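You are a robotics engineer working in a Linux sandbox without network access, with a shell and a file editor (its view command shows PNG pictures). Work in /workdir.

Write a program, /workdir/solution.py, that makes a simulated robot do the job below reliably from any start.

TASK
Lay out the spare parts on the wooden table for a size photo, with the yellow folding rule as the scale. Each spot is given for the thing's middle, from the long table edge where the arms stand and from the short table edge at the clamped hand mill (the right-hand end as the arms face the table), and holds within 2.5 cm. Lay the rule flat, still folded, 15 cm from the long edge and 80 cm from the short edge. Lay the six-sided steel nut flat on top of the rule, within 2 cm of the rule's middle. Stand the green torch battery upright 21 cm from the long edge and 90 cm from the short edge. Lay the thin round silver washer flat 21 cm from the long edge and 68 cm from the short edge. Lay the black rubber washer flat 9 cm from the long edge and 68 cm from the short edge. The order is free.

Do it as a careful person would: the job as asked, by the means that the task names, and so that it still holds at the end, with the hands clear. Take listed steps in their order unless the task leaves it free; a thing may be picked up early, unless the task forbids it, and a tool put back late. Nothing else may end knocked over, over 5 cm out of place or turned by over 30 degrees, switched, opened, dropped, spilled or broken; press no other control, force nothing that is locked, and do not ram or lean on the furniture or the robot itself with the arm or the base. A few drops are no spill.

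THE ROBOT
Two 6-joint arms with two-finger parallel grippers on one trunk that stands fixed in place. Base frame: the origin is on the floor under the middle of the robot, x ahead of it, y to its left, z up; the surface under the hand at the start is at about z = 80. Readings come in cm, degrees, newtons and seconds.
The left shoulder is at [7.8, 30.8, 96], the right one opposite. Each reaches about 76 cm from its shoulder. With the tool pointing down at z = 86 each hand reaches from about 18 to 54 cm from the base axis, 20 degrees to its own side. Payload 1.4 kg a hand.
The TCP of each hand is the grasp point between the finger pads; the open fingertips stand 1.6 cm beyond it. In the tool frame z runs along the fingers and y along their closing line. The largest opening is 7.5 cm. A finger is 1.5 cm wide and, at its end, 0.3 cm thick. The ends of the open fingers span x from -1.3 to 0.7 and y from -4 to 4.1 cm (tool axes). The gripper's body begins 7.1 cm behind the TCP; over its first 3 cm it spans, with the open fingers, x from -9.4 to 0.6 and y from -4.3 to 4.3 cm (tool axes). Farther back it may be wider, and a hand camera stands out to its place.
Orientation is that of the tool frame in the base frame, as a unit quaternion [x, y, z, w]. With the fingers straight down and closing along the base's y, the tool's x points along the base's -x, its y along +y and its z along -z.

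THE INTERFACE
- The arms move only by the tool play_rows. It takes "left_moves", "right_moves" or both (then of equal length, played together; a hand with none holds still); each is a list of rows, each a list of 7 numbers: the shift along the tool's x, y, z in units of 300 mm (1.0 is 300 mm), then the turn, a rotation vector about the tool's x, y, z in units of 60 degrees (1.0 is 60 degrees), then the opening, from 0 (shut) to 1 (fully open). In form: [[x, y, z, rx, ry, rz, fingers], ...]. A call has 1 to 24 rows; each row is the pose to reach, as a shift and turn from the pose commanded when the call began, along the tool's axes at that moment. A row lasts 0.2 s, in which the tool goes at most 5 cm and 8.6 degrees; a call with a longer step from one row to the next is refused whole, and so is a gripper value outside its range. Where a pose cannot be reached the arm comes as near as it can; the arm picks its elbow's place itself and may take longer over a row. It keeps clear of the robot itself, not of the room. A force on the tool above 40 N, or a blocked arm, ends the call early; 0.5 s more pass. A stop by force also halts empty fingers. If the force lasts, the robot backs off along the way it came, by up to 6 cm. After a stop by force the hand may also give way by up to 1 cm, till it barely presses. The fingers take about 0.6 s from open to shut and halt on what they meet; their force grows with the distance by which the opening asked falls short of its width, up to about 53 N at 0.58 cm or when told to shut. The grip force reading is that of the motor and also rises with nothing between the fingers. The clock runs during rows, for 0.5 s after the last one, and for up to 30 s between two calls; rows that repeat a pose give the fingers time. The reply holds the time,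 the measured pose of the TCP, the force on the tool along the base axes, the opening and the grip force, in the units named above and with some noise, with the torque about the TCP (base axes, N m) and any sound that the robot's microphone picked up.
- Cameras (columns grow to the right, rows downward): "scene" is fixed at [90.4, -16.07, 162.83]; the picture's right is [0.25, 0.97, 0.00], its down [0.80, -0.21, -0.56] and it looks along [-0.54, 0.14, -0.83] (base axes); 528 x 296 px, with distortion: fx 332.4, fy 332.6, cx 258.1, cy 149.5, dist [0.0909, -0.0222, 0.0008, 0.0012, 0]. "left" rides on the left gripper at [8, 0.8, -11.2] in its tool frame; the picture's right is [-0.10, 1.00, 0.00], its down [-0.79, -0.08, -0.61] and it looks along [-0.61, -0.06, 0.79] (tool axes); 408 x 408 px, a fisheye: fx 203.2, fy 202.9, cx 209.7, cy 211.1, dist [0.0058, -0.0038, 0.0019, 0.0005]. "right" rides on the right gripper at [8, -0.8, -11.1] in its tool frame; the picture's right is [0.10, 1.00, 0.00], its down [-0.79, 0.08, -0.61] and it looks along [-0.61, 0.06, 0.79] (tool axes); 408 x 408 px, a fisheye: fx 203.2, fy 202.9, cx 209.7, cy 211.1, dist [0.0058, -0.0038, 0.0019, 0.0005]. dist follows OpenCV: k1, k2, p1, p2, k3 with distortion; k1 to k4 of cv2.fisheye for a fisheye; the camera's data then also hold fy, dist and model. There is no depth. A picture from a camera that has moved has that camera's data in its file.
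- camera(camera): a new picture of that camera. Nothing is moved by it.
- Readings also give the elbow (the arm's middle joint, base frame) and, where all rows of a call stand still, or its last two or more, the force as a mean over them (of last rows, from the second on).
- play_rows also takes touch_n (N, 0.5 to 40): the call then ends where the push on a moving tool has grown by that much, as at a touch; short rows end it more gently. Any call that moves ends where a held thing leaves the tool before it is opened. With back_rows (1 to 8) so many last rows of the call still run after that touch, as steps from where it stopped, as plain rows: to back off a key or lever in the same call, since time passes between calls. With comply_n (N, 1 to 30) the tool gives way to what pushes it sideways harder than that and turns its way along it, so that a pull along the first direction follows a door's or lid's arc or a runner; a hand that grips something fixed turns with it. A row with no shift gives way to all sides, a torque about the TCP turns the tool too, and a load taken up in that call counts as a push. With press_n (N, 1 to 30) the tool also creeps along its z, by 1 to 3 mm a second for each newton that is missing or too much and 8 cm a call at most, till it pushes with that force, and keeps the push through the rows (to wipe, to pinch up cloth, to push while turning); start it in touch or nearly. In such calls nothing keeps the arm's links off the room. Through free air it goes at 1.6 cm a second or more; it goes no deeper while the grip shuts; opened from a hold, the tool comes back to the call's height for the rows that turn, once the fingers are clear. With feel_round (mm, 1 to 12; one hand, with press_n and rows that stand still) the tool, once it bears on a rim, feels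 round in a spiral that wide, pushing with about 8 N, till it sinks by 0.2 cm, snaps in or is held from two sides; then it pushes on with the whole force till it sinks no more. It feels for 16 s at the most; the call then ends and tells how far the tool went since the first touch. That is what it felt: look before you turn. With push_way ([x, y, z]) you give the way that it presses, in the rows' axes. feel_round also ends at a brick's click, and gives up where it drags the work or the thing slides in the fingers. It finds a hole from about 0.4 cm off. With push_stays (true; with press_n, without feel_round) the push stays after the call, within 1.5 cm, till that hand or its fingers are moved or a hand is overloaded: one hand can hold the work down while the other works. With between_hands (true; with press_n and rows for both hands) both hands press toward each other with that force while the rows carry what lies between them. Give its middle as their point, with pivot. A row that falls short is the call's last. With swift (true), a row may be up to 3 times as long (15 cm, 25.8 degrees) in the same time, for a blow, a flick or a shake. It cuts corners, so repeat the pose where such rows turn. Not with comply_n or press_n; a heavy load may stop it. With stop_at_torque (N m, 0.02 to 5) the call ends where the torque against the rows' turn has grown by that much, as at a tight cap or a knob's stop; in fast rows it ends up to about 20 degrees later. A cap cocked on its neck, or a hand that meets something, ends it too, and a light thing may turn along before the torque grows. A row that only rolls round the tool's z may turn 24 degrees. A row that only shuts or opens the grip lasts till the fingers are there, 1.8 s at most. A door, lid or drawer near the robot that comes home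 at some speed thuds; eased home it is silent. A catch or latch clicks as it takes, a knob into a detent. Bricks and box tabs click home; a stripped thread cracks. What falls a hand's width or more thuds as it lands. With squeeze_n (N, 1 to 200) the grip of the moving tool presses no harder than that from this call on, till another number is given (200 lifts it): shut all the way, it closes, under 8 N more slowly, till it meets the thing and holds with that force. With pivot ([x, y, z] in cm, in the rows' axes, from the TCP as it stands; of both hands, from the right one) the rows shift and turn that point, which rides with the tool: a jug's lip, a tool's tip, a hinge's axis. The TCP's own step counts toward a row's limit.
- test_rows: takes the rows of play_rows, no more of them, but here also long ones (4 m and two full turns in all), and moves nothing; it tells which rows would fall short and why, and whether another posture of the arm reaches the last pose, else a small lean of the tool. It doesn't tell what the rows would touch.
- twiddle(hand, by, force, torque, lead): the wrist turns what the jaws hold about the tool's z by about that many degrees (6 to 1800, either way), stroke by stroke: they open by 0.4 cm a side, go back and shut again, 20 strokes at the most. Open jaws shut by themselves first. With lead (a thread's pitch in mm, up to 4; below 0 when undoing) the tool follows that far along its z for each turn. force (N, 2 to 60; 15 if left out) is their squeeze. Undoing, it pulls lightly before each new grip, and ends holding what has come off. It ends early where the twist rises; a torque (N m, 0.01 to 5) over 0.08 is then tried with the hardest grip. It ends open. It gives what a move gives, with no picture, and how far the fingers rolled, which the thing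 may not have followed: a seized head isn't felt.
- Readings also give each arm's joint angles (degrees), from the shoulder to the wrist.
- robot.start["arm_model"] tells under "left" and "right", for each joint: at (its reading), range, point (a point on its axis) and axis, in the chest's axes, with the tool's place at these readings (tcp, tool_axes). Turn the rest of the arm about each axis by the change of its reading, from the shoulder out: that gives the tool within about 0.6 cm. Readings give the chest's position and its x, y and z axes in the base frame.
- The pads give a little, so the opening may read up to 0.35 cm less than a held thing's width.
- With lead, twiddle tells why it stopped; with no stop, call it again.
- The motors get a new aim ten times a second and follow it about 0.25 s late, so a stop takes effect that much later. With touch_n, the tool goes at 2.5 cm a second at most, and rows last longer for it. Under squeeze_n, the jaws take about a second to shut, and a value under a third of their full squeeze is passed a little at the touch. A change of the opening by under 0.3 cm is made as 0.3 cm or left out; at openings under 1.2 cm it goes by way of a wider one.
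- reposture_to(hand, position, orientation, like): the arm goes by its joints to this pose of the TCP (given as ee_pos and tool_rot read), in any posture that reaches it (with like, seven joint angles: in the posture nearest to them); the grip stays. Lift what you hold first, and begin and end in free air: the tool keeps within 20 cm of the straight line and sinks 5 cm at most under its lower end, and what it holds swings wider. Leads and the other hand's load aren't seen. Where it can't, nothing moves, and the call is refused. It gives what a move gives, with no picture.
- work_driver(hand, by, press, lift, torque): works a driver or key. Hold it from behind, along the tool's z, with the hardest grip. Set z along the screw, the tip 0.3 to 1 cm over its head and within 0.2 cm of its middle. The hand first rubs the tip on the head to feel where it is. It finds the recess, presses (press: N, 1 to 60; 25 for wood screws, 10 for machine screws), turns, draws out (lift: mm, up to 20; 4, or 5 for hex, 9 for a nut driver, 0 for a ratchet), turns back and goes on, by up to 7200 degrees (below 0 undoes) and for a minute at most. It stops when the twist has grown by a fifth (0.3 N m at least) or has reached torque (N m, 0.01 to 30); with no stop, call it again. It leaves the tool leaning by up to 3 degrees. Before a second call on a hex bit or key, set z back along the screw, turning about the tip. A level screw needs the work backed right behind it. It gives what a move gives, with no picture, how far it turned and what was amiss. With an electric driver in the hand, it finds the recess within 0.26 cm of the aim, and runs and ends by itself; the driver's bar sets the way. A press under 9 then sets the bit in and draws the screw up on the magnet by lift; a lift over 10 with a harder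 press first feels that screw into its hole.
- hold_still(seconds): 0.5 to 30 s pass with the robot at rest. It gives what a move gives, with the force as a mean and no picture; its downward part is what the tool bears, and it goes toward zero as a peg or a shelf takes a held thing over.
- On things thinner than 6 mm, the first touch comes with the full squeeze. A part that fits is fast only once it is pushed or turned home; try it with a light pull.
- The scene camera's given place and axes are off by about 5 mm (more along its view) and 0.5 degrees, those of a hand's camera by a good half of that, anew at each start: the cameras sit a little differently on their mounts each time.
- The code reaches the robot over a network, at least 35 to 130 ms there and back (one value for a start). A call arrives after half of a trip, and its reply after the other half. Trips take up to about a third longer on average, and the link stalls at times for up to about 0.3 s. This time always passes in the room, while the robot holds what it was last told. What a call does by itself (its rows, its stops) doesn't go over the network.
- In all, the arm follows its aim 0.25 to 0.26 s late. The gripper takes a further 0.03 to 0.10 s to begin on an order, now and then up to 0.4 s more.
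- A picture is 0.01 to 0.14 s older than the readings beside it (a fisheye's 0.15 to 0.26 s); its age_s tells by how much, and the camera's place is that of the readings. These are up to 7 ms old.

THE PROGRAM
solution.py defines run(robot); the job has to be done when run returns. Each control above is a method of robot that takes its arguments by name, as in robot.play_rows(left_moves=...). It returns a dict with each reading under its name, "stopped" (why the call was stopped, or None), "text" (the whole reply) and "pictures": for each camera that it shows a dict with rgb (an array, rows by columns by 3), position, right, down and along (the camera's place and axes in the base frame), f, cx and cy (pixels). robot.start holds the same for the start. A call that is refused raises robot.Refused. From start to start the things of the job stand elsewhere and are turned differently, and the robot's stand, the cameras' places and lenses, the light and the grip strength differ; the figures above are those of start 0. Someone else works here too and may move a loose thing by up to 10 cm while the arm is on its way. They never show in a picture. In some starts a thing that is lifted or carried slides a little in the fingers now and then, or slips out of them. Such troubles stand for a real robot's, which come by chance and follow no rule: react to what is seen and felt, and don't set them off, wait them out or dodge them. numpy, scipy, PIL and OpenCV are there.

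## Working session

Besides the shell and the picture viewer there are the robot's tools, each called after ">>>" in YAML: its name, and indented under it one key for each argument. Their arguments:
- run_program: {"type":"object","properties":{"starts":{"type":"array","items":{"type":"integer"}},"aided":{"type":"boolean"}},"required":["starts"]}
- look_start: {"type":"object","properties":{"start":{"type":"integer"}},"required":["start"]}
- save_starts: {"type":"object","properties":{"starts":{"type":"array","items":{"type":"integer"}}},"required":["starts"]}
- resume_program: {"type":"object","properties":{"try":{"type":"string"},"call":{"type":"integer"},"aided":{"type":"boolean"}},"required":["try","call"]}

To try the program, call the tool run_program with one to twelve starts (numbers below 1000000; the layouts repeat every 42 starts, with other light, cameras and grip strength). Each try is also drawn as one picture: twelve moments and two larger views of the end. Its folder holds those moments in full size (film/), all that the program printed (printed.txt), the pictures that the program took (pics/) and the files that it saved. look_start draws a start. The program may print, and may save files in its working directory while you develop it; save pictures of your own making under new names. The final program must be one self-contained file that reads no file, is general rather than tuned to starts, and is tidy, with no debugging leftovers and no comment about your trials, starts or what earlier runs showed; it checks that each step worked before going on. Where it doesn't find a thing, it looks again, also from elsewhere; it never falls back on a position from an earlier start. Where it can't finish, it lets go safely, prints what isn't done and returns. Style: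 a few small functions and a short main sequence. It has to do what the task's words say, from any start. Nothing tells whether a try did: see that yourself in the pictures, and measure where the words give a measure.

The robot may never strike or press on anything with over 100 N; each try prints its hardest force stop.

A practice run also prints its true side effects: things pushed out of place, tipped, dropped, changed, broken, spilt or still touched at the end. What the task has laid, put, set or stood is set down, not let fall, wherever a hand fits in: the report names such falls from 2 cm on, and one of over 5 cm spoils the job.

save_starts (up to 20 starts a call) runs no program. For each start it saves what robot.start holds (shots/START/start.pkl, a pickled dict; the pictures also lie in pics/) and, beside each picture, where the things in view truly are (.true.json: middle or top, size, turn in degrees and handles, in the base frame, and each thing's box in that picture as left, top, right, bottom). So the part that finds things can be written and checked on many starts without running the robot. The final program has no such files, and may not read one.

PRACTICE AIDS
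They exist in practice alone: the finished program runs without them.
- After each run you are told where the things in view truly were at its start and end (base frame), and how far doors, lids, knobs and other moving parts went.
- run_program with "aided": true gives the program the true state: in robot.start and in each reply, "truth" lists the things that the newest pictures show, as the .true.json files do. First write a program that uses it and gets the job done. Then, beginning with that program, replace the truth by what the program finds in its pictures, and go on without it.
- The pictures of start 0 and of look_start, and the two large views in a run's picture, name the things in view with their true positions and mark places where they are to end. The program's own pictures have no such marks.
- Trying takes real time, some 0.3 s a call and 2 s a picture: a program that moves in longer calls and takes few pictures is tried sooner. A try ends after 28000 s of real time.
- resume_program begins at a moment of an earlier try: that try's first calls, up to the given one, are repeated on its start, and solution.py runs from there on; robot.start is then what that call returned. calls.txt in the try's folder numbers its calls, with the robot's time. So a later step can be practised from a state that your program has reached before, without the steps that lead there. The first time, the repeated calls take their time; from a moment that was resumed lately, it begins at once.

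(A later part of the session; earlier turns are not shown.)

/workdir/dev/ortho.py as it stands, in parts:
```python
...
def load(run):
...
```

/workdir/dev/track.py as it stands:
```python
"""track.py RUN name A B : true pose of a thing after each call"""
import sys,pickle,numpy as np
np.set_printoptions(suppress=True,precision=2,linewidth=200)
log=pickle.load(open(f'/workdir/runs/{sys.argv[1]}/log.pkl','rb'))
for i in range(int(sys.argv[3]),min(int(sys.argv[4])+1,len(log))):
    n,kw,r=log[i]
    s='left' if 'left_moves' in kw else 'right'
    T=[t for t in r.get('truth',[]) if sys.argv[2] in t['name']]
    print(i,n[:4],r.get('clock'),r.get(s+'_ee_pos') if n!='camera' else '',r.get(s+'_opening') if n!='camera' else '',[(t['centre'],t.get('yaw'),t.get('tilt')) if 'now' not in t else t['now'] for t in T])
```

```bash
cd /workdir/dev; python3 events.py 013 014 015 016 017 018 2>&1 | sed -E 's/[0-9]+:slide [a-z ]+\[[^]]*\] tilt [0-3] open [1-3][.0-9]* \|? ?//g' | cut -c1-260
```

```text
013_start7 142 OK  [0.4 0.1 0.4 0.4 0.2] fan 0.1 | 105:slide torch battery [0.3 0.7 0.1] tilt 0 open 3.11
013_start10 143 OK  [0.7 0.1 0.4 0.6 0.2] fan 0.0 | 126:slide large nut [-0.5 -0.6  0.1] tilt 1 open 1.62
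013_start11 158 OK  [0.6 1.3 0.4 0.5 0.3] fan 0.1 | 31:moved tap washer [5.3 0.8 0. ] tilt 0 | 94:slide folding rule [-0.8 -0.4 -0.5] tilt 2 open 1.55
013_start13 155 OK  [0.6 0.2 0.5 0.6 0.2] fan 0.0 | 50:moved steel washer [-0.5 -5.6  0. ] tilt 0
013_start14 164 OK  [0.9 1.6 0.3 0.5 0.4] fan 0.2 | 61:STOP  the held thing left the too | 61:slide steel washer [ 1.3 -0.7  1.1] tilt 0 open 0.52 | 121:slide torch battery [1.4 0.7 1.2] tilt 2 open 3.07
013_start15 198 OK  [0.6 1.2 0.6 0.4 0.4] fan 0.1 | 179:slide large nut [-0.7 -0.4 -0.3] tilt 1 open 1.81
013_start17 158 OK  [0.5 0.2 0.5 0.3 0.3] fan 0.1 | 29:moved tap washer [-0.5 -1.2  0. ] tilt 0 | 30:moved tap washer [-0.6 -1.4  0. ] tilt 0 | 31:moved tap washer [-1.6 -3.7  0. ] tilt 0 | 96:slide folding rule [-0.4  0.5  0.5] tilt 1 open 1.57
013_start18 144 OK  [0.5 0.3 0.5 0.4 0.1] fan 0.5 | 129:slide large nut [-0.2 -0.8  0.2] tilt 1 open 1.6
014_start14 83 BAD [16.  28.1 24.1 13.5 23.3] fan 0.0 | 
015_start14 57 BAD [16.  28.1 24.1 13.5 23.3] fan 0.0 | 
016_start11 194 OK  [0.7 1.5 0.4 0.4 0.2] fan 0.0 | 68:moved steel washer [7.  1.7 0. ] tilt 0 | 69:moved steel washer [1.2 0.3 0. ] tilt 0 | 122:slide folding rule [-0.5 -0.4 -0.4] tilt 1 open 1.55
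016_start14 179 OK  [0.7 1.2 0.4 0.2 0.2] fan 0.9 | 128:slide torch battery [1.5 0.6 1.4] tilt 1 open 3.07
016_start19 192 OK  [0.4 0.7 0.1 0.3 0.2] fan 0.0 | 44:moved tap washer [-1.7 -6.2  0. ] tilt 0 | 45:moved tap washer [-0.7 -2.4  0. ] tilt 0
016_start20 178 OK  [0.4 1.  0.6 0.4 0.2] fan 0.0 | 131:slide torch battery [0.8 0.4 0.1] tilt 0 open 3.07
016_start21 190 OK  [0.6 0.3 0.3 0.5 0.4] fan 0.0 | 
016_start23 175 OK  [0.9 1.5 0.4 0.4 0.2] fan 0.0 | 151:slide large nut [-0.3 -0.7  0.2] tilt 0 open 1.84
016_start24 174 OK  [0.6 0.1 0.2 0.2 0.4] fan 0.0 | 152:slide large nut [-0.6 -0.6  0.1] tilt 0 open 1.84
016_start25 191 OK  [0.5 0.3 0.1 0.2 0.3] fan 0.0 | 41:moved tap washer [0.9 1.9 0. ] tilt 0 | 42:moved tap washer [3.1 6.4 0. ] tilt 0 | 168:slide large nut [-0.1 -1.1  0.2] tilt 0 open 1.59
017_start27 177 OK  [0.5 0.5 0.5 0.3 0.6] fan 0.0 | 156:slide large nut [-0.2 -0.7  0.3] tilt 1 open 1.82
017_start28 214 BAD [16.  21.2 10.9  8.5 46.3] fan 0.0 | 
017_start29 227 OK  [0.6 0.6 0.4 0.4 0.3] fan 0.0 | 79:STOP  the held thing left the too | 79:slide folding rule [1.5 3.3 2.5] tilt 0 open 0.0 | 99:STOP  the held thing left the too | 99:slide folding rule [0.9 0.8 2.6] tilt 0 open 0.0
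017_start30 175 OK  [0.4 0.5 0.6 0.5 0.2] fan 0.0 | 
017_start43 192 OK  [0.4 0.6 0.2 0.4 0. ] fan 0.1 | 
017_start44 192 OK  [0.2 0.4 0.4 0.5 0.1] fan 0.0 | 
017_start53 185 OK  [0.  0.9 0.5 0.5 0.4] fan 0.0 | 113:moved torch battery [-1.5 -5.8  0. ] tilt 0 | 114:moved torch battery [-0.5 -2.1  0. ] tilt 0
017_start54 193 OK  [0.9 0.8 0.7 0.5 0.4] fan 0.0 | 
017_start56 182 OK  [0.4 0.3 0.5 0.1 0.1] fan 0.1 | 130:slide torch battery [0.1 0.8 0.2] tilt 1 open 3.19
017_start58 187 OK  [0.5 0.2 0.3 0.4 0.4] fan 0.2 | 80:slide folding rule [-0.6  0.6  0.5] tilt 1 open 1.58
017_start64 192 OK  [0.5 0.4 0.5 0.4 0.5] fan 0.3 | 102:STOP  the held thing left the too | 102:slide folding rule [0.4 3.7 2.7] tilt 0 open 0.0
017_start68 253 OK  [0.5 0.4 0.7 0.4 0.4] fan 0.1 | 52:STOP  the held thing left the too | 52:slide folding rule [1.2 1.3 2.5] tilt 0 open 0.0
018_start28 178 OK  [0.7 0.4 0.8 0.4 0.1] fan 0.0 | 157:slide large nut [-0.3 -0.7  0. ] tilt 0 open 1.83
018_start31 189 OK  [0.1 0.4 0.5 0.2 0.6] fan 0.1 | 147:MISS large nut | 168:slide large nut [-0.2 -0.7  0.2] tilt 2 open 1.82
018_start45 180 OK  [0.4 0.7 0.2 0.4 0.2] fan 1.0 | 156:slide large nut [-0.1 -0.9  0.2] tilt 0 open 1.6
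018_start46 176 OK  [0.6 1.5 0.4 0.7 0. ] fan 0.0 | 
018_start47 183 OK  [0.6 0.6 1.  0.4 0.2] fan 0.3 | 163:slide large nut [ 0.6  0.4 -0. ] tilt 2 open 1.84
018_start48 174 OK  [0.3 0.4 0.4 0.4 0.1] fan 0.0 | 
018_start50 177 OK  [0.5 0.1 0.2 0.2 0.4] fan 0.0 | 155:slide large nut [ 0.1 -0.9  0.3] tilt 2 open 1.58
018_start51 195 BAD [0.4 0.4 0.4 0.8 2.3] fan 0.5 | 104:STOP  the held thing left the too | 104:slide folding rule [ 0.6 -0.2  2. ] tilt 0 open 0.0
018_start57 178 OK  [0.4 0.5 0.6 0.3 1.3] fan 0.0 | 
018_start70 184 OK  [0.4 0.2 0.3 0.3 0.5] fan 0.1 | 155:slide large nut [-0.5 -0.5 -0.1] tilt 2 open 1.6
```

>>> run_program:
  starts: [52,53,54,55,56,58,59,60,61,62]
  aided: true

```text
start 52: the program ran to its end; ended at 243 s after 177 calls; force stops 0; side effects: none; picture: runs/021_start52/film.png
truly, at the start (base frame, cm): folding rule middle [45.0, 13.0, 80.1], turned 150.0 degrees; work table middle [72.5, -3.0, 40.0], turned 90.0 degrees; large nut middle [50.4, -26.6, 80.4], turned 58.0 degrees; torch battery middle [43.5, 24.4, 83.0], turned -161.0 degrees; steel washer middle [45.7, -29.4, 80.1], turned -139.0 degrees; tap washer middle [32.9, -16.3, 80.2], turned -106.0 degrees; striped table cloth middle [50.9, 64.8, 80.1], its own corners [[66.4, 56.7, 80.1], [66.1, 57.5, 80.3], [36.3, 57.2, 80.2], [36.2, 57.4, 80.1]], 54% lying open; last rule leg middle [45.0, 13.0, 81.5], turned to 0.0 degrees (shut 0.0, open 180.0); fourth rule leg middle [45.0, 13.0, 81.2], turned to 0.0 degrees (shut 0.0, open 180.0); third rule leg middle [45.0, 13.0, 80.8], turned to -0.0 degrees (shut 0.0, open 180.0); second rule leg middle [45.0, 13.0, 80.5], turned to -0.0 degrees (shut 0.0, open 180.0); yellow dishcloth middle [63.3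, 33.9, 81.9], its own corners [[59.0, 23.9, 80.1], [66.6, 33.8, 80.1], [62.3, 43.8, 80.1], [68.2, 32.0, 83.5]], 37% lying open; half lime middle [67.0, -33.0, 80.9], turned 90.0 degrees; half lime middle [67.0, -38.0, 80.9], turned 90.0 degrees; flat bread roll middle [68.9, -9.3, 82.3]
truly, at the end (base frame, cm): folding rule middle [45.3, -3.4, 80.1], turned 180.0 degrees; work table middle [72.5, -3.0, 40.0], turned 90.0 degrees; large nut middle [44.9, -3.8, 82.1], turned 63.0 degrees; torch battery middle [50.8, 6.8, 83.0], turned 180.0 degrees; steel washer middle [51.5, -15.3, 80.1], turned -179.0 degrees; tap washer middle [39.4, -15.1, 80.2], turned -115.0 degrees; last rule leg middle [45.3, -3.3, 81.5], turned to 0.2 degrees (shut 0.0, open 180.0); yellow dishcloth middle [63.3, 33.9, 81.9], its own corners [[59.0, 23.9, 80.1], [66.6, 33.8, 80.1], [62.3, 43.8, 80.1], [68.2, 32.0, 83.5]], 37% lying open; fourth rule leg middle [45.3, -3.4, 81.2], turned to 0.0 degrees (shut 0.0, open 180.0); third rule leg middle [45.3, -3.4, 80.8], turned to 0.0 degrees (shut 0.0, open 180.0); second rule leg middle [45.3, -3.4, 80.5], turned to -0.0 degrees (shut 0.0, open 180.0); water jug middle [45.7, -71.0, 88.5], turned -70.0 degrees; striped table cloth middle [50.9, 64.8, 80.1], its own corners [[66.4, 56.7, 80.1], [66.1, 57.5, 80.3], [36.3, 57.2, 80.2], [36.2, 57.4, 80.1]], 54% lying open; half lime middle [67.0, -33.0, 80.9], turned 90.0 degrees; half lime middle [67.0, -38.0, 80.9], turned 90.0 degrees; spoon middle [65.0, -50.0, 80.3], turned -170.0 degrees
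truly, parts that move: last rule leg turns from 0 (shut) to 180 (open) degrees: 0 at the start, 0 to 0.2 on the way, 0.2 at the end; fourth rule leg turns from 0 (shut) to 180 (open) degrees: 0 at the start, 0 to 0 on the way, 0 at the end; third rule leg turns from 0 (shut) to 180 (open) degrees: -0 at the start, -0 to -0 on the way, 0 at the end; second rule leg turns from 0 (shut) to 180 (open) degrees: -0 at the start, -0 to -0 on the way, -0 at the end
All five things are in place.

start 53: the program ran to its end; ended at 265 s after 184 calls; force stops 0; side effects: none; picture: runs/021_start53/film.png
truly, at the start (base frame, cm): folding rule middle [55.0, 13.0, 80.1], turned 150.0 degrees; work table middle [82.5, -3.0, 40.0], turned 90.0 degrees; large nut middle [55.4, -27.8, 80.4], turned 33.0 degrees; torch battery middle [47.0, 27.4, 83.0], turned 176.0 degrees; steel washer middle [55.2, -20.8, 80.1], turned 123.0 degrees; tap washer middle [45.5, -11.3, 80.2], turned 120.0 degrees; last rule leg middle [55.0, 13.0, 81.5], turned to 0.0 degrees (shut 0.0, open 180.0); fourth rule leg middle [55.0, 13.0, 81.2], turned to 0.0 degrees (shut 0.0, open 180.0); third rule leg middle [55.0, 13.0, 80.8], turned to -0.0 degrees (shut 0.0, open 180.0); second rule leg middle [55.0, 13.0, 80.5], turned to -0.0 degrees (shut 0.0, open 180.0); striped table cloth middle [60.9, 64.8, 80.1], its own corners [[76.3, 56.7, 80.1], [76.1, 57.5, 80.3], [46.3, 57.2, 80.2], [46.2, 57.4, 80.1]], 54% lying open
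truly, at the end (base frame, cm): folding rule middle [55.2, -2.9, 80.1], turned 173.0 degrees; work table middle [82.5, -3.0, 40.0], turned 90.0 degrees; large nut middle [55.7, -2.9, 82.1], turned 0.0 degrees; torch battery middle [60.3, 7.3, 83.0], turned 157.0 degrees; steel washer middle [61.2, -14.8, 80.1], turned 122.0 degrees; tap washer middle [49.1, -14.9, 80.2], turned 115.0 degrees; last rule leg middle [55.2, -2.9, 81.5], turned to 0.0 degrees (shut 0.0, open 180.0); fourth rule leg middle [55.2, -2.9, 81.2], turned to 0.0 degrees (shut 0.0, open 180.0)
truly, parts that move: last rule leg turns from 0 (shut) to 180 (open) degrees: 0 at the start, 0 to 0 on the way, 0 at the end; fourth rule leg turns from 0 (shut) to 180 (open) degrees: 0 at the start, 0 to 0 on the way, 0 at the end; third rule leg turns from 0 (shut) to 180 (open) degrees: -0 at the start, -0 to 0.1 on the way, 0 at the end; second rule leg turns from 0 (shut) to 180 (open) degrees: -0 at the start, -0 to -0 on the way, 0 at the end
All five things are in place.

start 54: the program ran to its end; ended at 257 s after 179 calls; force stops 0; side effects: none; picture: runs/021_start54/film.png
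truly, at the start (base frame, cm): work table middle [82.5, -3.0, 40.0], turned 90.0 degrees; large nut middle [64.6, -22.0, 80.4], turned -82.0 degrees; torch battery middle [45.8, 30.8, 83.0], turned 130.0 degrees; steel washer middle [45.2, -29.8, 80.1], turned 175.0 degrees; tap washer middle [58.1, -19.2, 80.2], turned -75.0 degrees; last rule leg middle [55.0, 13.0, 81.5], turned to 0.0 degrees (shut 0.0, open 180.0); fourth rule leg middle [55.0, 13.0, 81.2], turned to 0.0 degrees (shut 0.0, open 180.0); third rule leg middle [55.0, 13.0, 80.8], turned to -0.0 degrees (shut 0.0, open 180.0); striped table cloth middle [60.9, 64.8, 80.1], its own corners [[76.4, 56.7, 80.1], [76.1, 57.5, 80.3], [46.3, 57.2, 80.2], [46.2, 57.4, 80.1]], 54% lying open
truly, at the end (base frame, cm): folding rule middle [54.7, -3.6, 80.1], turned 172.0 degrees; work table middle [82.5, -3.0, 40.0], turned 90.0 degrees; large nut middle [54.8, -3.7, 82.1], turned -92.0 degrees; torch battery middle [60.5, 7.1, 83.0], turned 108.0 degrees; steel washer middle [61.5, -15.2, 80.1], turned -165.0 degrees; tap washer middle [49.1, -15.4, 80.2], turned -67.0 degrees; last rule leg middle [54.7, -3.6, 81.5], turned to 0.0 degrees (shut 0.0, open 180.0); fourth rule leg middle [54.7, -3.6, 81.2], turned to 0.0 degrees (shut 0.0, open 180.0); third rule leg middle [54.7, -3.6, 80.8], turned to 0.0 degrees (shut 0.0, open 180.0); second rule leg middle [54.7, -3.6, 80.5], turned to 0.0 degrees (shut 0.0, open 180.0)
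truly, parts that move: last rule leg turns from 0 (shut) to 180 (open) degrees: 0 at the start, 0 to 0 on the way, 0 at the end; fourth rule leg turns from 0 (shut) to 180 (open) degrees: 0 at the start, 0 to 0 on the way, 0 at the end; third rule leg turns from 0 (shut) to 180 (open) degrees: -0 at the start, -0 to -0 on the way, 0 at the end; second rule leg turns from 0 (shut) to 180 (open) degrees: -0 at the start, -0 to -0 on the way, 0 at the end
All five things are in place.

start 55: the program ran to its end; ended at 247 s after 177 calls; force stops 0; side effects: none; picture: runs/021_start55/film.png
truly, at the start (base frame, cm): folding rule middle [45.0, 13.0, 80.1], turned 150.0 degrees; work table middle [72.5, -3.0, 40.0], turned 90.0 degrees; large nut middle [46.2, -21.1, 80.4], turned -157.0 degrees; torch battery middle [34.0, 23.6, 83.0], turned 20.0 degrees; steel washer middle [55.3, -22.2, 80.1], turned -40.0 degrees; tap washer middle [38.9, -30.6, 80.2], turned -23.0 degrees; last rule leg middle [45.0, 13.0, 81.5], turned to 0.0 degrees (shut 0.0, open 180.0); fourth rule leg middle [45.0, 13.0, 81.2], turned to 0.0 degrees (shut 0.0, open 180.0); striped table cloth middle [50.9, 64.8, 80.1], its own corners [[66.3, 56.7, 80.1], [66.1, 57.5, 80.3], [36.3, 57.2, 80.2], [36.2, 57.4, 80.1]], 54% lying open; third rule leg middle [45.0, 13.0, 80.8], turned to -0.0 degrees (shut 0.0, open 180.0); second rule leg middle [45.0, 13.0, 80.5], turned to -0.0 degrees (shut 0.0, open 180.0); yellow dishcloth middle [63.3, 33.9, 81.9], its own corners [[59.0, 23.9, 80.1], [66.6, 33.8, 80.1], [62.3, 43.8, 80.1], [68.2, 32.0, 83.5]], 37% lying open; flat bread roll middle [68.9, -9.3, 82.3]
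truly, at the end (base frame, cm): folding rule middle [45.1, -2.6, 80.1], turned 180.0 degrees; work table middle [72.5, -3.0, 40.0], turned 90.0 degrees; large nut middle [45.0, -2.7, 82.1], turned 170.0 degrees; torch battery middle [50.6, 7.7, 83.0], turned 7.0 degrees; steel washer middle [51.0, -14.8, 80.1], turned -30.0 degrees; tap washer middle [39.3, -14.6, 80.2], turned 0.0 degrees; yellow dishcloth middle [63.3, 33.9, 81.9], its own corners [[59.0, 23.9, 80.1], [66.6, 33.8, 80.1], [62.3, 43.8, 80.1], [68.2, 32.0, 83.5]], 37% lying open; last rule leg middle [45.1, -2.6, 81.5], turned to 0.0 degrees (shut 0.0, open 180.0); fourth rule leg middle [45.1, -2.6, 81.2], turned to 0.0 degrees (shut 0.0, open 180.0); third rule leg middle [45.1, -2.6, 80.8], turned to 0.0 degrees (shut 0.0, open 180.0); second rule leg middle [45.1, -2.6, 80.5], turned to 0.0 degrees (shut 0.0, open 180.0); water jug middle [45.7, -70.9, 88.5], turned -70.0 degrees; striped table cloth middle [50.9, 64.8, 80.1], its own corners [[66.3, 56.7, 80.1], [66.1, 57.5, 80.3], [36.3, 57.2, 80.2], [36.2, 57.4, 80.1]], 54% lying open; half lime middle [67.0, -33.0, 80.9], turned 90.0 degrees; spoon middle [65.0, -50.0, 80.3], turned -170.0 degrees; half lime middle [67.0, -38.0, 80.9], turned 90.0 degrees
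truly, parts that move: last rule leg turns from 0 (shut) to 180 (open) degrees: 0 at the start, 0 to 0 on the way, 0 at the end; fourth rule leg turns from 0 (shut) to 180 (open) degrees: 0 at the start, 0 to 0 on the way, 0 at the end; third rule leg turns from 0 (shut) to 180 (open) degrees: -0 at the start, -0 to -0 on the way, 0 at the end; second rule leg turns from 0 (shut) to 180 (open) degrees: -0 at the start, -0 to -0 on the way, 0 at the end
All five things are in place.

start 56: the program ran to its end; ended at 269 s after 184 calls; force stops 0; side effects: none; picture: runs/021_start56/film.png
truly, at the start (base frame, cm): folding rule middle [55.0, 13.0, 80.1], turned 150.0 degrees; work table middle [82.5, -3.0, 40.0], turned 90.0 degrees; large nut middle [49.9, -9.7, 80.4], turned -50.0 degrees; torch battery middle [48.0, 31.9, 83.0], turned 54.0 degrees; steel washer middle [46.8, -34.5, 80.1], turned -109.0 degrees; tap washer middle [59.3, -23.7, 80.2], turned -122.0 degrees; striped table cloth middle [60.9, 64.8, 80.1], its own corners [[76.3, 56.7, 80.1], [76.1, 57.5, 80.3], [46.3, 57.2, 80.2], [46.2, 57.4, 80.1]], 54% lying open
truly, at the end (base frame, cm): folding rule middle [55.0, -2.9, 80.1], turned 172.0 degrees; work table middle [82.5, -3.0, 40.0], turned 90.0 degrees; large nut middle [55.0, -2.9, 82.1], turned -92.0 degrees; torch battery middle [60.5, 7.2, 83.0], turned 28.0 degrees; steel washer middle [61.6, -15.0, 80.1], turned -96.0 degrees; tap washer middle [49.0, -15.1, 80.2], turned -111.0 degrees
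truly, parts that move: last rule leg turns from 0 (shut) to 180 (open) degrees: 0 at the start, 0 to 0.1 on the way, 0.1 at the end; fourth rule leg turns from 0 (shut) to 180 (open) degrees: 0 at the start, 0 to 0 on the way, 0 at the end; third rule leg turns from 0 (shut) to 180 (open) degrees: -0 at the start, -0 to 0.4 on the way, 0.4 at the end; second rule leg turns from 0 (shut) to 180 (open) degrees: -0 at the start, -0 to -0 on the way, 0 at the end
All five things are in place.

start 58: the program ran to its end; ended at 259 s after 188 calls; force stops 0; side effects: none; picture: runs/021_start58/film.png
truly, at the start (base frame, cm): folding rule middle [45.0, 13.0, 80.1], turned 150.0 degrees; work table middle [72.5, -3.0, 40.0], turned 90.0 degrees; large nut middle [40.9, -16.5, 80.4], turned 35.0 degrees; torch battery middle [47.8, 27.8, 83.0], turned -129.0 degrees; steel washer middle [36.9, -31.1, 80.1], turned 96.0 degrees; tap washer middle [46.5, -31.4, 80.2], turned 172.0 degrees; striped table cloth middle [50.9, 64.8, 80.1], its own corners [[66.3, 56.7, 80.1], [66.1, 57.5, 80.3], [36.3, 57.2, 80.2], [36.2, 57.4, 80.1]], 54% lying open; last rule leg middle [45.0, 13.0, 81.5], turned to 0.0 degrees (shut 0.0, open 180.0); fourth rule leg middle [45.0, 13.0, 81.2], turned to 0.0 degrees (shut 0.0, open 180.0); third rule leg middle [45.0, 13.0, 80.8], turned to -0.0 degrees (shut 0.0, open 180.0); second rule leg middle [45.0, 13.0, 80.5], turned to -0.0 degrees (shut 0.0, open 180.0); yellow dishcloth middle [63.3, 33.9, 81.9], its own corners [[59.0, 23.9, 80.1], [66.6, 33.8, 80.1], [62.3, 43.8, 80.1], [68.2, 32.0, 83.5]], 37% lying open; flat bread roll middle [68.9, -9.3, 82.3]
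truly, at the end (base frame, cm): folding rule middle [45.4, -2.5, 80.1], turned 180.0 degrees; work table middle [72.5, -3.0, 40.0], turned 90.0 degrees; large nut middle [45.3, -2.4, 82.1], turned 4.0 degrees; torch battery middle [50.6, 7.6, 83.0], turned -153.0 degrees; steel washer middle [51.1, -14.9, 80.1], turned 117.0 degrees; tap washer middle [39.2, -14.7, 80.2], turned -160.0 degrees; yellow dishcloth middle [63.3, 33.9, 81.9], its own corners [[59.0, 23.9, 80.1], [66.6, 33.8, 80.1], [62.3, 43.8, 80.1], [68.2, 32.0, 83.5]], 37% lying open; last rule leg middle [45.4, -2.5, 81.5], turned to 0.0 degrees (shut 0.0, open 180.0); fourth rule leg middle [45.4, -2.5, 81.2], turned to 0.0 degrees (shut 0.0, open 180.0); third rule leg middle [45.4, -2.5, 80.8], turned to 0.0 degrees (shut 0.0, open 180.0); second rule leg middle [45.4, -2.5, 80.5], turned to 0.0 degrees (shut 0.0, open 180.0); water jug middle [45.7, -70.9, 88.5], turned -70.0 degrees; half lime middle [67.0, -33.0, 80.9], turned 90.0 degrees; striped table cloth middle [50.9, 64.8, 80.1], its own corners [[66.3, 56.7, 80.1], [66.1, 57.5, 80.3], [36.3, 57.2, 80.2], [36.2, 57.4, 80.1]], 54% lying open; half lime middle [67.0, -38.0, 80.9], turned 90.0 degrees; spoon middle [65.0, -50.0, 80.3], turned -170.0 degrees
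truly, parts that move: last rule leg turns from 0 (shut) to 180 (open) degrees: 0 at the start, 0 to 0 on the way, 0 at the end; fourth rule leg turns from 0 (shut) to 180 (open) degrees: 0 at the start, 0 to 0 on the way, 0 at the end; third rule leg turns from 0 (shut) to 180 (open) degrees: -0 at the start, -0 to -0 on the way, 0 at the end; second rule leg turns from 0 (shut) to 180 (open) degrees: -0 at the start, -0 to -0 on the way, 0 at the end
All five things are in place.

start 59: the program ran to its end; ended at 274 s after 191 calls; force stops 0; side effects: none; picture: runs/021_start59/film.png
truly, at the start (base frame, cm): folding rule middle [45.0, 13.0, 80.1], turned 150.0 degrees; work table middle [72.5, -3.0, 40.0], turned 90.0 degrees; large nut middle [51.4, -28.6, 80.4], turned 84.0 degrees; torch battery middle [45.7, 24.7, 83.0], turned -65.0 degrees; steel washer middle [44.7, -36.3, 80.1], turned -118.0 degrees; tap washer middle [44.0, -28.2, 80.2], turned 126.0 degrees; striped table cloth middle [50.9, 64.8, 80.1], its own corners [[66.3, 56.7, 80.1], [66.1, 57.5, 80.3], [36.3, 57.2, 80.2], [36.2, 57.4, 80.1]], 54% lying open; last rule leg middle [45.0, 13.0, 81.5], turned to 0.0 degrees (shut 0.0, open 180.0); fourth rule leg middle [45.0, 13.0, 81.2], turned to 0.0 degrees (shut 0.0, open 180.0); third rule leg middle [45.0, 13.0, 80.8], turned to -0.0 degrees (shut 0.0, open 180.0); second rule leg middle [45.0, 13.0, 80.5], turned to -0.0 degrees (shut 0.0, open 180.0); yellow dishcloth middle [63.3, 33.9, 81.9], its own corners [[59.0, 23.9, 80.1], [66.6, 33.8, 80.1], [62.3, 43.8, 80.1], [68.2, 32.0, 83.5]], 37% lying open
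truly, at the end (base frame, cm): folding rule middle [45.2, -2.7, 80.1], turned -173.0 degrees; work table middle [72.5, -3.0, 40.0], turned 90.0 degrees; large nut middle [45.0, -2.9, 82.1], turned 94.0 degrees; torch battery middle [50.6, 7.6, 83.0], turned -85.0 degrees; steel washer middle [51.2, -14.7, 80.1], turned -90.0 degrees; tap washer middle [39.2, -14.8, 80.2], turned 130.0 degrees; yellow dishcloth middle [63.3, 33.9, 81.9], its own corners [[59.0, 23.9, 80.1], [66.6, 33.8, 80.1], [62.3, 43.8, 80.1], [68.2, 32.0, 83.5]], 37% lying open; last rule leg middle [45.2, -2.7, 81.5], turned to 0.0 degrees (shut 0.0, open 180.0); fourth rule leg middle [45.2, -2.7, 81.2], turned to 0.1 degrees (shut 0.0, open 180.0); third rule leg middle [45.2, -2.7, 80.8], turned to 0.0 degrees (shut 0.0, open 180.0); second rule leg middle [45.2, -2.7, 80.5], turned to 0.0 degrees (shut 0.0, open 180.0); water jug middle [45.7, -70.9, 88.5], turned -70.0 degrees; striped table cloth middle [50.9, 64.8, 80.1], its own corners [[66.3, 56.7, 80.1], [66.1, 57.5, 80.3], [36.3, 57.2, 80.2], [36.2, 57.4, 80.1]], 54% lying open; half lime middle [67.0, -33.0, 80.9], turned 90.0 degrees; half lime middle [67.0, -38.0, 80.9], turned 90.0 degrees; spoon middle [65.0, -50.0, 80.3], turned -170.0 degrees
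truly, parts that move: last rule leg turns from 0 (shut) to 180 (open) degrees: 0 at the start, 0 to 0 on the way, 0 at the end; fourth rule leg turns from 0 (shut) to 180 (open) degrees: 0 at the start, 0 to 0.1 on the way, 0.1 at the end; third rule leg turns from 0 (shut) to 180 (open) degrees: -0 at the start, -0 to -0 on the way, 0 at the end; second rule leg turns from 0 (shut) to 180 (open) degrees: -0 at the start, -0 to -0 on the way, 0 at the end
All five things are in place.

start 60: the program ran to its end; ended at 206 s after 145 calls; force stops 0; side effects: none; picture: runs/021_start60/film.png
truly, at the start (base frame, cm): folding rule middle [45.0, 23.0, 80.1], turned 150.0 degrees; work table middle [72.5, 7.0, 40.0], turned 90.0 degrees; large nut middle [52.5, -20.8, 80.4], turned 141.0 degrees; torch battery middle [48.1, 31.9, 83.0], turned -40.0 degrees; steel washer middle [43.6, -1.6, 80.1], turned 137.0 degrees; tap washer middle [49.4, -15.6, 80.2], turned -162.0 degrees; last rule leg middle [45.0, 23.0, 81.5], turned to 0.0 degrees (shut 0.0, open 180.0); fourth rule leg middle [45.0, 23.0, 81.2], turned to 0.0 degrees (shut 0.0, open 180.0); third rule leg middle [45.0, 23.0, 80.8], turned to -0.0 degrees (shut 0.0, open 180.0); second rule leg middle [45.0, 23.0, 80.5], turned to -0.0 degrees (shut 0.0, open 180.0); yellow dishcloth middle [63.3, 43.9, 81.9], its own corners [[59.0, 33.9, 80.1], [66.6, 43.8, 80.1], [62.3, 53.8, 80.1], [68.2, 42.0, 83.5]], 37% lying open; striped table cloth middle [50.9, 74.8, 80.1], its own corners [[66.3, 66.7, 80.1], [66.1, 67.5, 80.3], [36.3, 67.2, 80.2], [36.2, 67.4, 80.1]], 54% lying open
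truly, at the end (base frame, cm): folding rule middle [45.0, 23.0, 80.1], turned 150.0 degrees; work table middle [72.5, 7.0, 40.0], turned 90.0 degrees; large nut middle [52.5, -20.8, 80.4], turned 141.0 degrees; torch battery middle [48.1, 31.9, 83.0], turned -40.0 degrees; steel washer middle [43.6, -1.6, 80.1], turned 137.0 degrees; tap washer middle [49.4, -15.6, 80.2], turned -162.0 degrees; last rule leg middle [45.0, 23.0, 81.5], turned to 0.0 degrees (shut 0.0, open 180.0); fourth rule leg middle [45.0, 23.0, 81.2], turned to 0.0 degrees (shut 0.0, open 180.0); third rule leg middle [45.0, 23.0, 80.8], turned to -0.0 degrees (shut 0.0, open 180.0); second rule leg middle [45.0, 23.0, 80.5], turned to -0.0 degrees (shut 0.0, open 180.0); water jug middle [45.7, -60.9, 88.5], turned -70.0 degrees; yellow dishcloth middle [63.3, 43.9, 81.9], its own corners [[59.0, 33.9, 80.1], [66.6, 43.8, 80.1], [62.3, 53.8, 80.1], [68.2, 42.0, 83.5]], 37% lying open; spoon middle [65.0, -40.0, 80.3], turned -170.0 degrees; teaspoon middle [65.0, 22.0, 80.3], turned 170.0 degrees; half lime middle [67.0, -28.0, 80.9], turned 90.0 degrees; half lime middle [67.0, -23.0, 80.9], turned 90.0 degrees
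truly, parts that move: last rule leg turns from 0 (shut) to 180 (open) degrees: 0 at the start, 0 to 0 on the way, 0 at the end; fourth rule leg turns from 0 (shut) to 180 (open) degrees: 0 at the start, 0 to 0 on the way, 0 at the end; third rule leg turns from 0 (shut) to 180 (open) degrees: -0 at the start, -0 to -0 on the way, -0 at the end; second rule leg turns from 0 (shut) to 180 (open) degrees: -0 at the start, -0 to -0 on the way, -0 at the end
Trouble: the table's short edge isn't in sight
Trouble: the table's short edge isn't in sight
Trouble: the table's short edge isn't in sight
Not done: the rubber washer isn't in place; the silver washer isn't in place; the folding rule isn't in place; the battery isn't in place; the steel nut isn't in place

start 61: the program ran to its end; ended at 295 s after 209 calls; force stops 0; side effects: none; picture: runs/021_start61/film.png
truly, at the start (base frame, cm): folding rule middle [50.0, 13.0, 80.1], turned 150.0 degrees; work table middle [77.5, -3.0, 40.0], turned 90.0 degrees; large nut middle [62.0, -14.9, 80.4], turned 10.0 degrees; torch battery middle [41.2, 32.3, 83.0], turned -140.0 degrees; steel washer middle [52.2, -33.7, 80.1], turned 138.0 degrees; tap washer middle [46.4, -18.7, 80.2], turned -117.0 degrees; last rule leg middle [50.0, 13.0, 81.5], turned to 0.0 degrees (shut 0.0, open 180.0); fourth rule leg middle [50.0, 13.0, 81.2], turned to 0.0 degrees (shut 0.0, open 180.0); third rule leg middle [50.0, 13.0, 80.8], turned to -0.0 degrees (shut 0.0, open 180.0); second rule leg middle [50.0, 13.0, 80.5], turned to -0.0 degrees (shut 0.0, open 180.0); striped table cloth middle [55.9, 64.8, 80.1], its own corners [[71.3, 56.7, 80.1], [71.1, 57.5, 80.3], [41.3, 57.2, 80.2], [41.2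, 57.4, 80.1]], 54% lying open
truly, at the end (base frame, cm): folding rule middle [50.1, -2.9, 80.1], turned -180.0 degrees; work table middle [77.5, -3.0, 40.0], turned 90.0 degrees; large nut middle [50.3, -2.9, 82.1], turned 1.0 degrees; torch battery middle [55.7, 7.5, 83.0], turned -168.0 degrees; steel washer middle [56.8, -14.5, 80.1], turned 159.0 degrees; tap washer middle [44.4, -14.8, 80.2], turned -112.0 degrees; last rule leg middle [50.1, -2.9, 81.5], turned to 0.0 degrees (shut 0.0, open 180.0); fourth rule leg middle [50.1, -2.9, 81.2], turned to 0.0 degrees (shut 0.0, open 180.0); third rule leg middle [50.1, -2.9, 80.8], turned to 0.0 degrees (shut 0.0, open 180.0); second rule leg middle [50.1, -2.9, 80.5], turned to 0.0 degrees (shut 0.0, open 180.0); yellow dishcloth middle [68.3, 33.9, 81.9], its own corners [[64.0, 23.9, 80.1], [71.6, 33.8, 80.1], [67.3, 43.8, 80.1], [73.2, 32.0, 83.5]], 37% lying open; water jug middle [50.7, -70.9, 88.5], turned -70.0 degrees
truly, parts that move: last rule leg turns from 0 (shut) to 180 (open) degrees: 0 at the start, 0 to 0 on the way, 0 at the end; fourth rule leg turns from 0 (shut) to 180 (open) degrees: 0 at the start, 0 to 0 on the way, 0 at the end; third rule leg turns from 0 (shut) to 180 (open) degrees: -0 at the start, -0 to -0 on the way, 0 at the end; second rule leg turns from 0 (shut) to 180 (open) degrees: -0 at the start, -0 to -0 on the way, 0 at the end
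All five things are in place.

start 62: the program ran to its end; ended at 321 s after 232 calls; force stops 0; side effects: tap washer was dropped, not set down; tap washer was let fall 5 cm into its place; picture: runs/021_start62/film.png
truly, at the start (base frame, cm): folding rule middle [50.0, 8.0, 80.1], turned 150.0 degrees; work table middle [77.5, -8.0, 40.0], turned 90.0 degrees; large nut middle [48.5, -22.5, 80.4], turned 116.0 degrees; torch battery middle [44.3, 25.6, 83.0], turned -145.0 degrees; steel washer middle [53.0, -28.5, 80.1], turned 125.0 degrees; tap washer middle [46.0, -32.3, 80.2], turned 68.0 degrees; striped table cloth middle [55.9, 59.8, 80.1], its own corners [[71.3, 51.7, 80.1], [71.1, 52.5, 80.3], [41.3, 52.2, 80.2], [41.2, 52.4, 80.1]], 54% lying open; last rule leg middle [50.0, 8.0, 81.5], turned to 0.0 degrees (shut 0.0, open 180.0); fourth rule leg middle [50.0, 8.0, 81.2], turned to 0.0 degrees (shut 0.0, open 180.0); third rule leg middle [50.0, 8.0, 80.8], turned to -0.0 degrees (shut 0.0, open 180.0); second rule leg middle [50.0, 8.0, 80.5], turned to -0.0 degrees (shut 0.0, open 180.0)
truly, at the end (base frame, cm): folding rule middle [50.0, 8.0, 80.1], turned 150.0 degrees; work table middle [77.5, -8.0, 40.0], turned 90.0 degrees; large nut middle [48.5, -22.5, 80.4], turned 116.0 degrees; torch battery middle [44.3, 25.6, 83.0], turned -145.0 degrees; steel washer middle [53.0, -28.5, 80.1], turned 125.0 degrees; last rule leg middle [50.0, 8.0, 81.5], turned to 0.0 degrees (shut 0.0, open 180.0); fourth rule leg middle [50.0, 8.0, 81.2], turned to 0.0 degrees (shut 0.0, open 180.0); third rule leg middle [50.0, 8.0, 80.8], turned to -0.0 degrees (shut 0.0, open 180.0); second rule leg middle [50.0, 8.0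, 80.5], turned to -0.0 degrees (shut 0.0, open 180.0); striped table cloth middle [55.9, 59.8, 80.1], its own corners [[71.3, 51.7, 80.1], [71.1, 52.5, 80.3], [41.3, 52.2, 80.2], [41.2, 52.4, 80.1]], 54% lying open; yellow dishcloth middle [68.3, 28.9, 81.9], its own corners [[64.0, 18.9, 80.1], [71.6, 28.8, 80.1], [67.3, 38.8, 80.1], [73.2, 27.0, 83.5]], 37% lying open
truly, parts that move: last rule leg turns from 0 (shut) to 180 (open) degrees: 0 at the start, 0 to 0 on the way, 0 at the end; fourth rule leg turns from 0 (shut) to 180 (open) degrees: 0 at the start, 0 to 0 on the way, 0 at the end; third rule leg turns from 0 (shut) to 180 (open) degrees: -0 at the start, -0 to -0 on the way, -0 at the end; second rule leg turns from 0 (shut) to 180 (open) degrees: -0 at the start, -0 to -0 on the way, -0 at the end; citrus press ram slides from 0 (shut) to 47 (open) mm: 0 at the start, 0 to 0 on the way, 0 at the end; lime squeezer handle turns from 0 (shut) to 115 (open) degrees: -0 at the start, -0 to -0 on the way, -0 at the end
Trouble: the rubber washer is nowhere in sight
Trouble: the rubber washer is nowhere in sight
Trouble: the rubber washer is nowhere in sight
Not done: the rubber washer isn't in place; the silver washer isn't in place; the folding rule isn't in place; the battery isn't in place; the steel nut isn't in place
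```

```bash
cd /workdir; head -30 runs/021_start62/notes.txt | cut -c1-170; cd dev; python3 track.py 021_start62 "tap washer" 41 62; cat ../runs/021_start60/notes.txt | head; cat show.py
```

```text
  grain 1.6 419 25
  grain 3.2 510 130
  grain 1.6 545 134
  grain 0.8 528 134
  pick folding rule [(78.1, 7, 50.0, 8.0), (1.6, 1, 79.0, 37.0), (0.1, 1, 79.0, 35.0)]
  pick battery [(23.5, 4, 45.0, 26.0)]
  pick silver washer [(80.6, 7, 53.0, -29.0), (-0.0, 2, 72.0, 11.0), (-1.4, 1, 71.0, -16.0)]
  pick rubber washer [(19.1, 6, 46.0, -33.0), (-2.0, 1, 70.0, -8.0), (-2.3, 1, 72.0, -15.0)]
  pick steel nut [(96.6, 9, 49.0, -23.0), (3.0, 1, 71.0, 13.0), (-1.3, 1, 70.0, -55.0)]
survey [ 35.4  -88.16] ('folding rule', array([50.11,  7.96])) ('battery', array([44.82, 25.99])) ('silver washer', array([ 53.21, -28.65])) ('rubber washer', array([ 46.
TRANSFER 41 rubber washer right take [ 46.17 -32.52] -4 lean 0 2.9 put [ 44.4  -20.16] 44 1.8
confirm 45 rubber washer [(array([ 46.07, -32.49]), 0, 1.64, 0.0)] [ 1.54  3.25  1.54  2.9   2.1  -3.57 -1.78 -0.64]
confirm 48 rubber washer [(array([ 46.04, -32.46]), 0, 2.0, 0.0)] [ 2.39  3.42  2.93  4.2   2.52 -3.98 -6.46 -1.26]
  lower 1.2 [ 0.02 -0.03  1.18] 
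  lower 0.45 [-0.17  0.03  0.45] 
  lower -0.8 [-0.31  0.01  0.02] 
  lower -0.8 [-0.29  0.04  0.03] 
  gripped 1.65 [-0.11 -0.14  0.02]
  lifted 1.5 2 1.65 
  carried 1.5 1.65 [-0.26  0.2  -0.21] 
  carried 1.5 0.0 [-0.03 -0.09 -0.13] stopped in row 5 (right hand): the held thing left the tool; the commanded pose is now the measured one
  let go [-0.03 -0.09  1.38]
confirm 61 rubber washer [(array([ 45.07, -19.49]), 0, -1.47, 0.0)] [-2.07 -0.5  -0.06 -1.19  1.6  -0.16 -1.08  0.8 ]
SEARCH rubber washer [ 44.41 -20.21]
  pick rubber washer [(-1.9, 1, 74.0, -19.0), (-2.0, 1, 68.0, -47.0), (-2.2, 1, 76.0, -18.0)]
  pick rubber washer [(-1.9, 1, 74.0, -19.0), (-2.0, 1, 68.0, -47.0), (-2.2, 1, 76.0, -18.0)]
  pick rubber washer [(-1.9, 1, 74.0, -19.0), (-2.0, 1, 68.0, -47.0), (-2.2, 1, 76.0, -18.0)]
  pick rubber washer [(-1.8, 1, 71.0, -43.0), (-1.9, 1, 74.0, -19.0), (-2.2, 1, 76.0, -18.0)]
  pick rubber washer [(-1.8, 1, 71.0, -43.0), (-1.9, 1, 74.0, -19.0), (-2.2, 1, 76.0, -18.0)]
  pick rubber washer [(-1.8, 1, 71.0, -43.0), (-1.9, 1, 74.0, -19.0), (-2.2, 1, 76.0, -18.0)]
41 play 73.7 [27.68, 33.93, 99.79] 7.46 [([46.0, -32.3, 80.2], 68.0, 0)]
42 play 75.7 [46.25, -32.38, 90.93] 4.5 [([46.0, -32.3, 80.2], 68.0, 0)]
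43 play 77.1 [45.92, -32.35, 85.91] 4.5 [([46.0, -32.3, 80.2], 68.0, 0)]
44 hold 78.2 [45.9, -32.31, 85.89] 4.5 [([46.0, -32.3, 80.2], 68.0, 0)]
45 came None   [([46.0, -32.3, 80.2], 68.0, 0)]
46 play 80.0 [45.83, -32.28, 82.94] 4.5 [([46.0, -32.3, 80.2], 68.0, 0)]
47 hold 81.0 [45.82, -32.27, 82.94] 4.5 [([46.0, -32.3, 80.2], 68.0, 0)]
48 came None   [([46.0, -32.3, 80.2], 68.0, 0)]
49 play 82.4 [45.97, -32.22, 82.72] 4.5 [([46.0, -32.3, 80.2], 68.0, 0)]
50 play 83.8 [45.79, -32.17, 81.99] 4.5 [([46.0, -32.3, 80.2], 68.0, 0)]
51 play 85.6 [45.65, -32.19, 81.56] 4.48 [([46.0, -32.3, 80.2], 68.0, 0)]
52 play 87.0 [45.67, -32.16, 81.57] 4.5 [([46.0, -32.3, 80.2], 68.0, 0)]
53 play 90.0 [45.85, -32.34, 81.56] 1.65 [([46.0, -32.4, 80.2], 68.0, 0)]
54 play 91.2 [45.82, -32.35, 82.94] 1.65 [([46.1, -32.4, 81.5], 68.0, 0)]
55 play 93.0 [44.93, -25.88, 82.83] 1.65 [([45.1, -25.9, 81.4], 92.0, 0)]
56 play 95.5 [44.38, -20.02, 82.92] 0.0 [([44.7, -23.4, 76.0], 106.0, 5)]
57 play 96.7 [44.38, -20.02, 82.93] 0.0 [([44.7, -23.4, 76.0], 107.0, 5)]
58 play 97.9 [44.38, -20.02, 82.93] 4.5 [([44.7, -23.4, 76.0], 107.0, 5)]
59 play 99.1 [44.38, -20.05, 84.74] 4.5 [([44.7, -23.4, 76.0], 107.0, 5)]
60 hold 100.2 [44.37, -20.06, 84.79] 4.5 [([44.7, -23.4, 76.0], 107.0, 5)]
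61 came None   [([44.7, -23.4, 76.0], 107.0, 5)]
62 play 101.8 [44.34, -20.03, 90.87] 4.5 [([44.7, -23.4, 76.0], 107.0, 5)]
  grain 1.6 148 0
  grain 3.2 135 0
  grain 1.6 147 0
  grain 0.8 166 0
  grain 1.6 145 0
  grain 3.2 135 0
  grain 1.6 151 0
  grain 0.8 161 0
  grain 1.6 147 0
  grain 3.2 140 0
"""show.py RUN SCALE call ids (indices in log.pkl); optional crop=x0,y0,x1,y1"""
import sys,cv2,pickle,numpy as np
run=sys.argv[1]; sc=float(sys.argv[2]); crop=[a for a in sys.argv[3:] if a.startswith('crop=')]
ids=[int(a) for a in sys.argv[3:] if not a.startswith('crop=')]
log=pickle.load(open(f'/workdir/runs/{run}/log.pkl','rb'))
ims=[]
for i,(n,kw,r) in enumerate(log):
    if n=='camera' and (not ids or i in ids):
        im=r['pictures'][kw['camera']]['rgb'][...,::-1]
        if crop:
            x0,y0,x1,y1=map(int,crop[0][5:].split(',')); im=im[y0:y1,x0:x1]
        im=cv2.resize(im,None,fx=sc,fy=sc,interpolation=cv2.INTER_CUBIC)
        cv2.putText(im,f'{i} {kw["camera"]}',(4,16),0,.5,(255,255,255),1); ims.append(im)
n=max(1,1650//ims[0].shape[1]); ims+=[ims[0]*0]*(-len(ims)%n if len(ims)>n else 0)
cv2.imwrite('/workdir/v/a.png',np.vstack([np.hstack(ims[i:i+n]) for i in range(0,len(ims),n)]))
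```

```bash
cd /workdir/dev; python3 - <<'EOF'
import pickle
log=pickle.load(open('/workdir/runs/021_start62/log.pkl','rb'))
for i in (53,54,55,56,57):
    n,kw,r=log[i]
    print(i,n,{k:(v if 'moves' not in k else len(v)) for k,v in kw.items()})
    print('   ',r['text'].replace('\n',' | ')[:900])
for i in (55,56,57,100,len(log)-1):
    print([t for t in log[i][2].get('truth',[]) if t['name']=='tap washer'])
print([t for t in log[0][2]['truth'] if t['name']=='work table'])
EOF
python3 show.py 021_start62 2 48 61
```

```text
53 play_rows {'right_moves': 2, 'squeeze_n': 12}
    clock: 90.0 | left_ee_pos: [27.57, 33.98, 99.77] | left_tool_rot: [0.007, 0.999, 0.022, 0.025] | left_wrist_force: [1.7, -0.1, 0.8] | left_mean force: [2.41, -0.35, 0.76] | left_torque: [-0.05, -0.03, 0.02] | left_opening: 7.46 | left_finger_force: 0.0 | left_joint angles: [-7.2, -4.8, 0.0, 104.8, 77.0, 92.1, -8.1] | left_elbow: [5.8, 30.0, 122.3] | right_ee_pos: [45.85, -32.34, 81.56] | right_tool_rot: [0.01, 1.0, -0.008, -0.008] | right_wrist_force: [-0.9, 0.5, 4.8] | right_mean force: [-3.84, 0.03, 4.11] | right_torque: [-0.02, 0.03, 0.02] | right_opening: 1.65 | right_finger_force: 9.6 | right_joint angles: [-2.8, 46.0, 0.0, 78.1, 56.7, 90.9, -1.7] | right_elbow: [27.02, -30.99, 114.32] | right joints allow a turn about the tool's z of: [120.0, -120.0] | chest position: [0.01, -0.01, 96.01] | chest axes: [[1.0, 0.0, 0.0001], [0.0, 1.0, 0.0], [-0.0001, 0.0, 1.0]]
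54 play_rows {'right_moves': 3}
    clock: 91.2 | left_ee_pos: [27.57, 33.98, 99.77] | left_tool_rot: [0.007, 0.999, 0.022, 0.025] | left_wrist_force: [3.0, -0.7, 1.2] | left_torque: [-0.01, -0.01, 0.05] | left_opening: 7.46 | left_finger_force: 0.0 | left_joint angles: [-7.2, -4.8, 0.0, 104.8, 77.0, 92.1, -8.1] | left_elbow: [5.8, 30.0, 122.3] | right_ee_pos: [45.82, -32.35, 82.94] | right_tool_rot: [0.011, 1.0, -0.008, -0.008] | right_wrist_force: [0.7, 0.5, -1.2] | right_torque: [-0.03, 0.01, 0.02] | right_opening: 1.65 | right_finger_force: 10.0 | right_joint angles: [-2.8, 45.0, 0.0, 76.7, 59.2, 91.0, -1.7] | right_elbow: [26.6, -31.0, 114.71] | right joints allow a turn about the tool's z of: [120.0, -120.0] | chest position: [0.02, -0.01, 96.01] | chest axes: [[1.0, 0.0, 0.0], [0.0, 1.0, 0.0], [0.0, 0.0, 1.0]]
55 play_rows {'right_moves': 5}
    clock: 93.0 | left_ee_pos: [27.56, 33.99, 99.77] | left_tool_rot: [0.007, 0.999, 0.022, 0.025] | left_wrist_force: [2.3, -0.2, 1.2] | left_torque: [0.04, -0.06, -0.01] | left_opening: 7.46 | left_finger_force: 0.0 | left_joint angles: [-7.2, -4.8, 0.0, 104.8, 77.0, 92.1, -8.1] | left_elbow: [5.8, 30.0, 122.3] | right_ee_pos: [44.93, -25.88, 82.83] | right_tool_rot: [-0.199, 0.98, -0.003, -0.009] | right_wrist_force: [-5.2, -0.7, -0.6] | right_torque: [-0.01, -0.04, -0.05] | right_opening: 1.65 | right_finger_force: 9.5 | right_joint angles: [7.9, 43.1, 0.0, 80.3, 57.6, 90.4, -15.0] | right_elbow: [25.91, -27.3, 115.3] | right joints allow a turn about the tool's z of: [140.0, -100.0] | chest position: [0.02, -0.01, 96.01] | chest axes: [[1.0, 0.0, 0.0], [0.0, 1.0, 0.0], [0.0, 0.0, 1.0]]
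56 play_rows {'right_moves': 5}
    clock: 95.5 | left_ee_pos: [27.59, 33.95, 99.75] | left_tool_rot: [0.007, 0.999, 0.022, 0.025] | left_wrist_force: [-1.3, -0.9, 0.0] | left_torque: [0.03, -0.04, -0.03] | left_opening: 7.46 | left_finger_force: 0.1 | left_joint angles: [-7.1, -4.8, 0.0, 104.8, 76.9, 92.1, -8.0] | left_elbow: [5.8, 30.0, 122.3] | right_ee_pos: [44.38, -20.02, 82.92] | right_tool_rot: [-0.396, 0.918, -0.003, -0.008] | right_wrist_force: [-0.2, -0.5, -0.2] | right_torque: [0.03, -0.03, 0.02] | right_opening: 0.0 | right_finger_force: 30.7 | right_joint angles: [17.8, 43.1, 0.0, 80.1, 57.7, 90.5, -28.7] | right_elbow: [25.09, -23.9, 115.31] | right joints allow a turn about the tool's z of: [150.0, -90.0] | chest position: [0.02, -0.01, 96.01] | chest axes: [[1.0, 0.0, 0.0], [0.0, 1.0, 0.0], [0.0, 0.0, 1.0]] | stopped in row 5 (right hand): the held thing left the tool; the commanded pose is now the measured
57 play_rows {'right_moves': 3}
    clock: 96.7 | left_ee_pos: [27.58, 33.95, 99.76] | left_tool_rot: [0.007, 0.999, 0.022, 0.025] | left_wrist_force: [-0.1, -0.7, -0.2] | left_mean force: [-0.25, -0.36, -0.27] | left_torque: [-0.02, -0.01, -0.01] | left_opening: 7.46 | left_finger_force: 0.0 | left_joint angles: [-7.1, -4.8, 0.0, 104.8, 76.9, 92.1, -8.0] | left_elbow: [5.8, 30.0, 122.3] | right_ee_pos: [44.38, -20.02, 82.93] | right_tool_rot: [-0.396, 0.918, -0.003, -0.008] | right_wrist_force: [0.5, -0.7, 0.1] | right_mean force: [-0.02, -0.19, -0.14] | right_torque: [0.0, -0.02, 0.02] | right_opening: 0.0 | right_finger_force: 30.9 | right_joint angles: [17.8, 43.1, 0.0, 80.1, 57.7, 90.5, -28.7] | right_elbow: [25.09, -23.9, 115.31] | right joints allow a turn about the tool's z of: [150.0, -90.0] | chest position: [0.02, -0.01, 96.01] | chest axes: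 [[1.0, 0.0, 0.0], [0.0, 1.0, 0.0], [0.0, 0.0, 1.0]]
[{'name': 'tap washer', 'centre': [45.1, -25.9, 81.4], 'size': [1.8, 1.7, 0.4], 'yaw': 92.0, 'tilt': 0, 'foot_top_z': [81.2, 81.6]}]
[{'name': 'tap washer', 'centre': [44.7, -23.4, 76.0], 'size': [1.8, 1.7, 0.4], 'yaw': 106.0, 'tilt': 5, 'foot_top_z': [75.7, 76.3]}]
[{'name': 'tap washer', 'centre': [44.7, -23.4, 76.0], 'size': [1.8, 1.7, 0.4], 'yaw': 107.0, 'tilt': 5, 'foot_top_z': [75.7, 76.3]}]
[{'name': 'tap washer', 'centre': [44.7, -23.4, 76.0], 'size': [1.8, 1.7, 0.4], 'yaw': 107.0, 'tilt': 5, 'foot_top_z': [75.7, 76.3]}]
[{'name': 'tap washer', 'centre': [44.7, -23.4, 76.0], 'size': [1.8, 1.7, 0.4], 'yaw': 107.0, 'tilt': 5, 'foot_top_z': [75.7, 76.3]}]
[{'name': 'work table', 'centre': [77.5, -8.0, 40.0], 'size': [160.0, 85.0, 80.0], 'yaw': 90.0, 'tilt': 0, 'foot_top_z': [0.0, 80.0]}]
```

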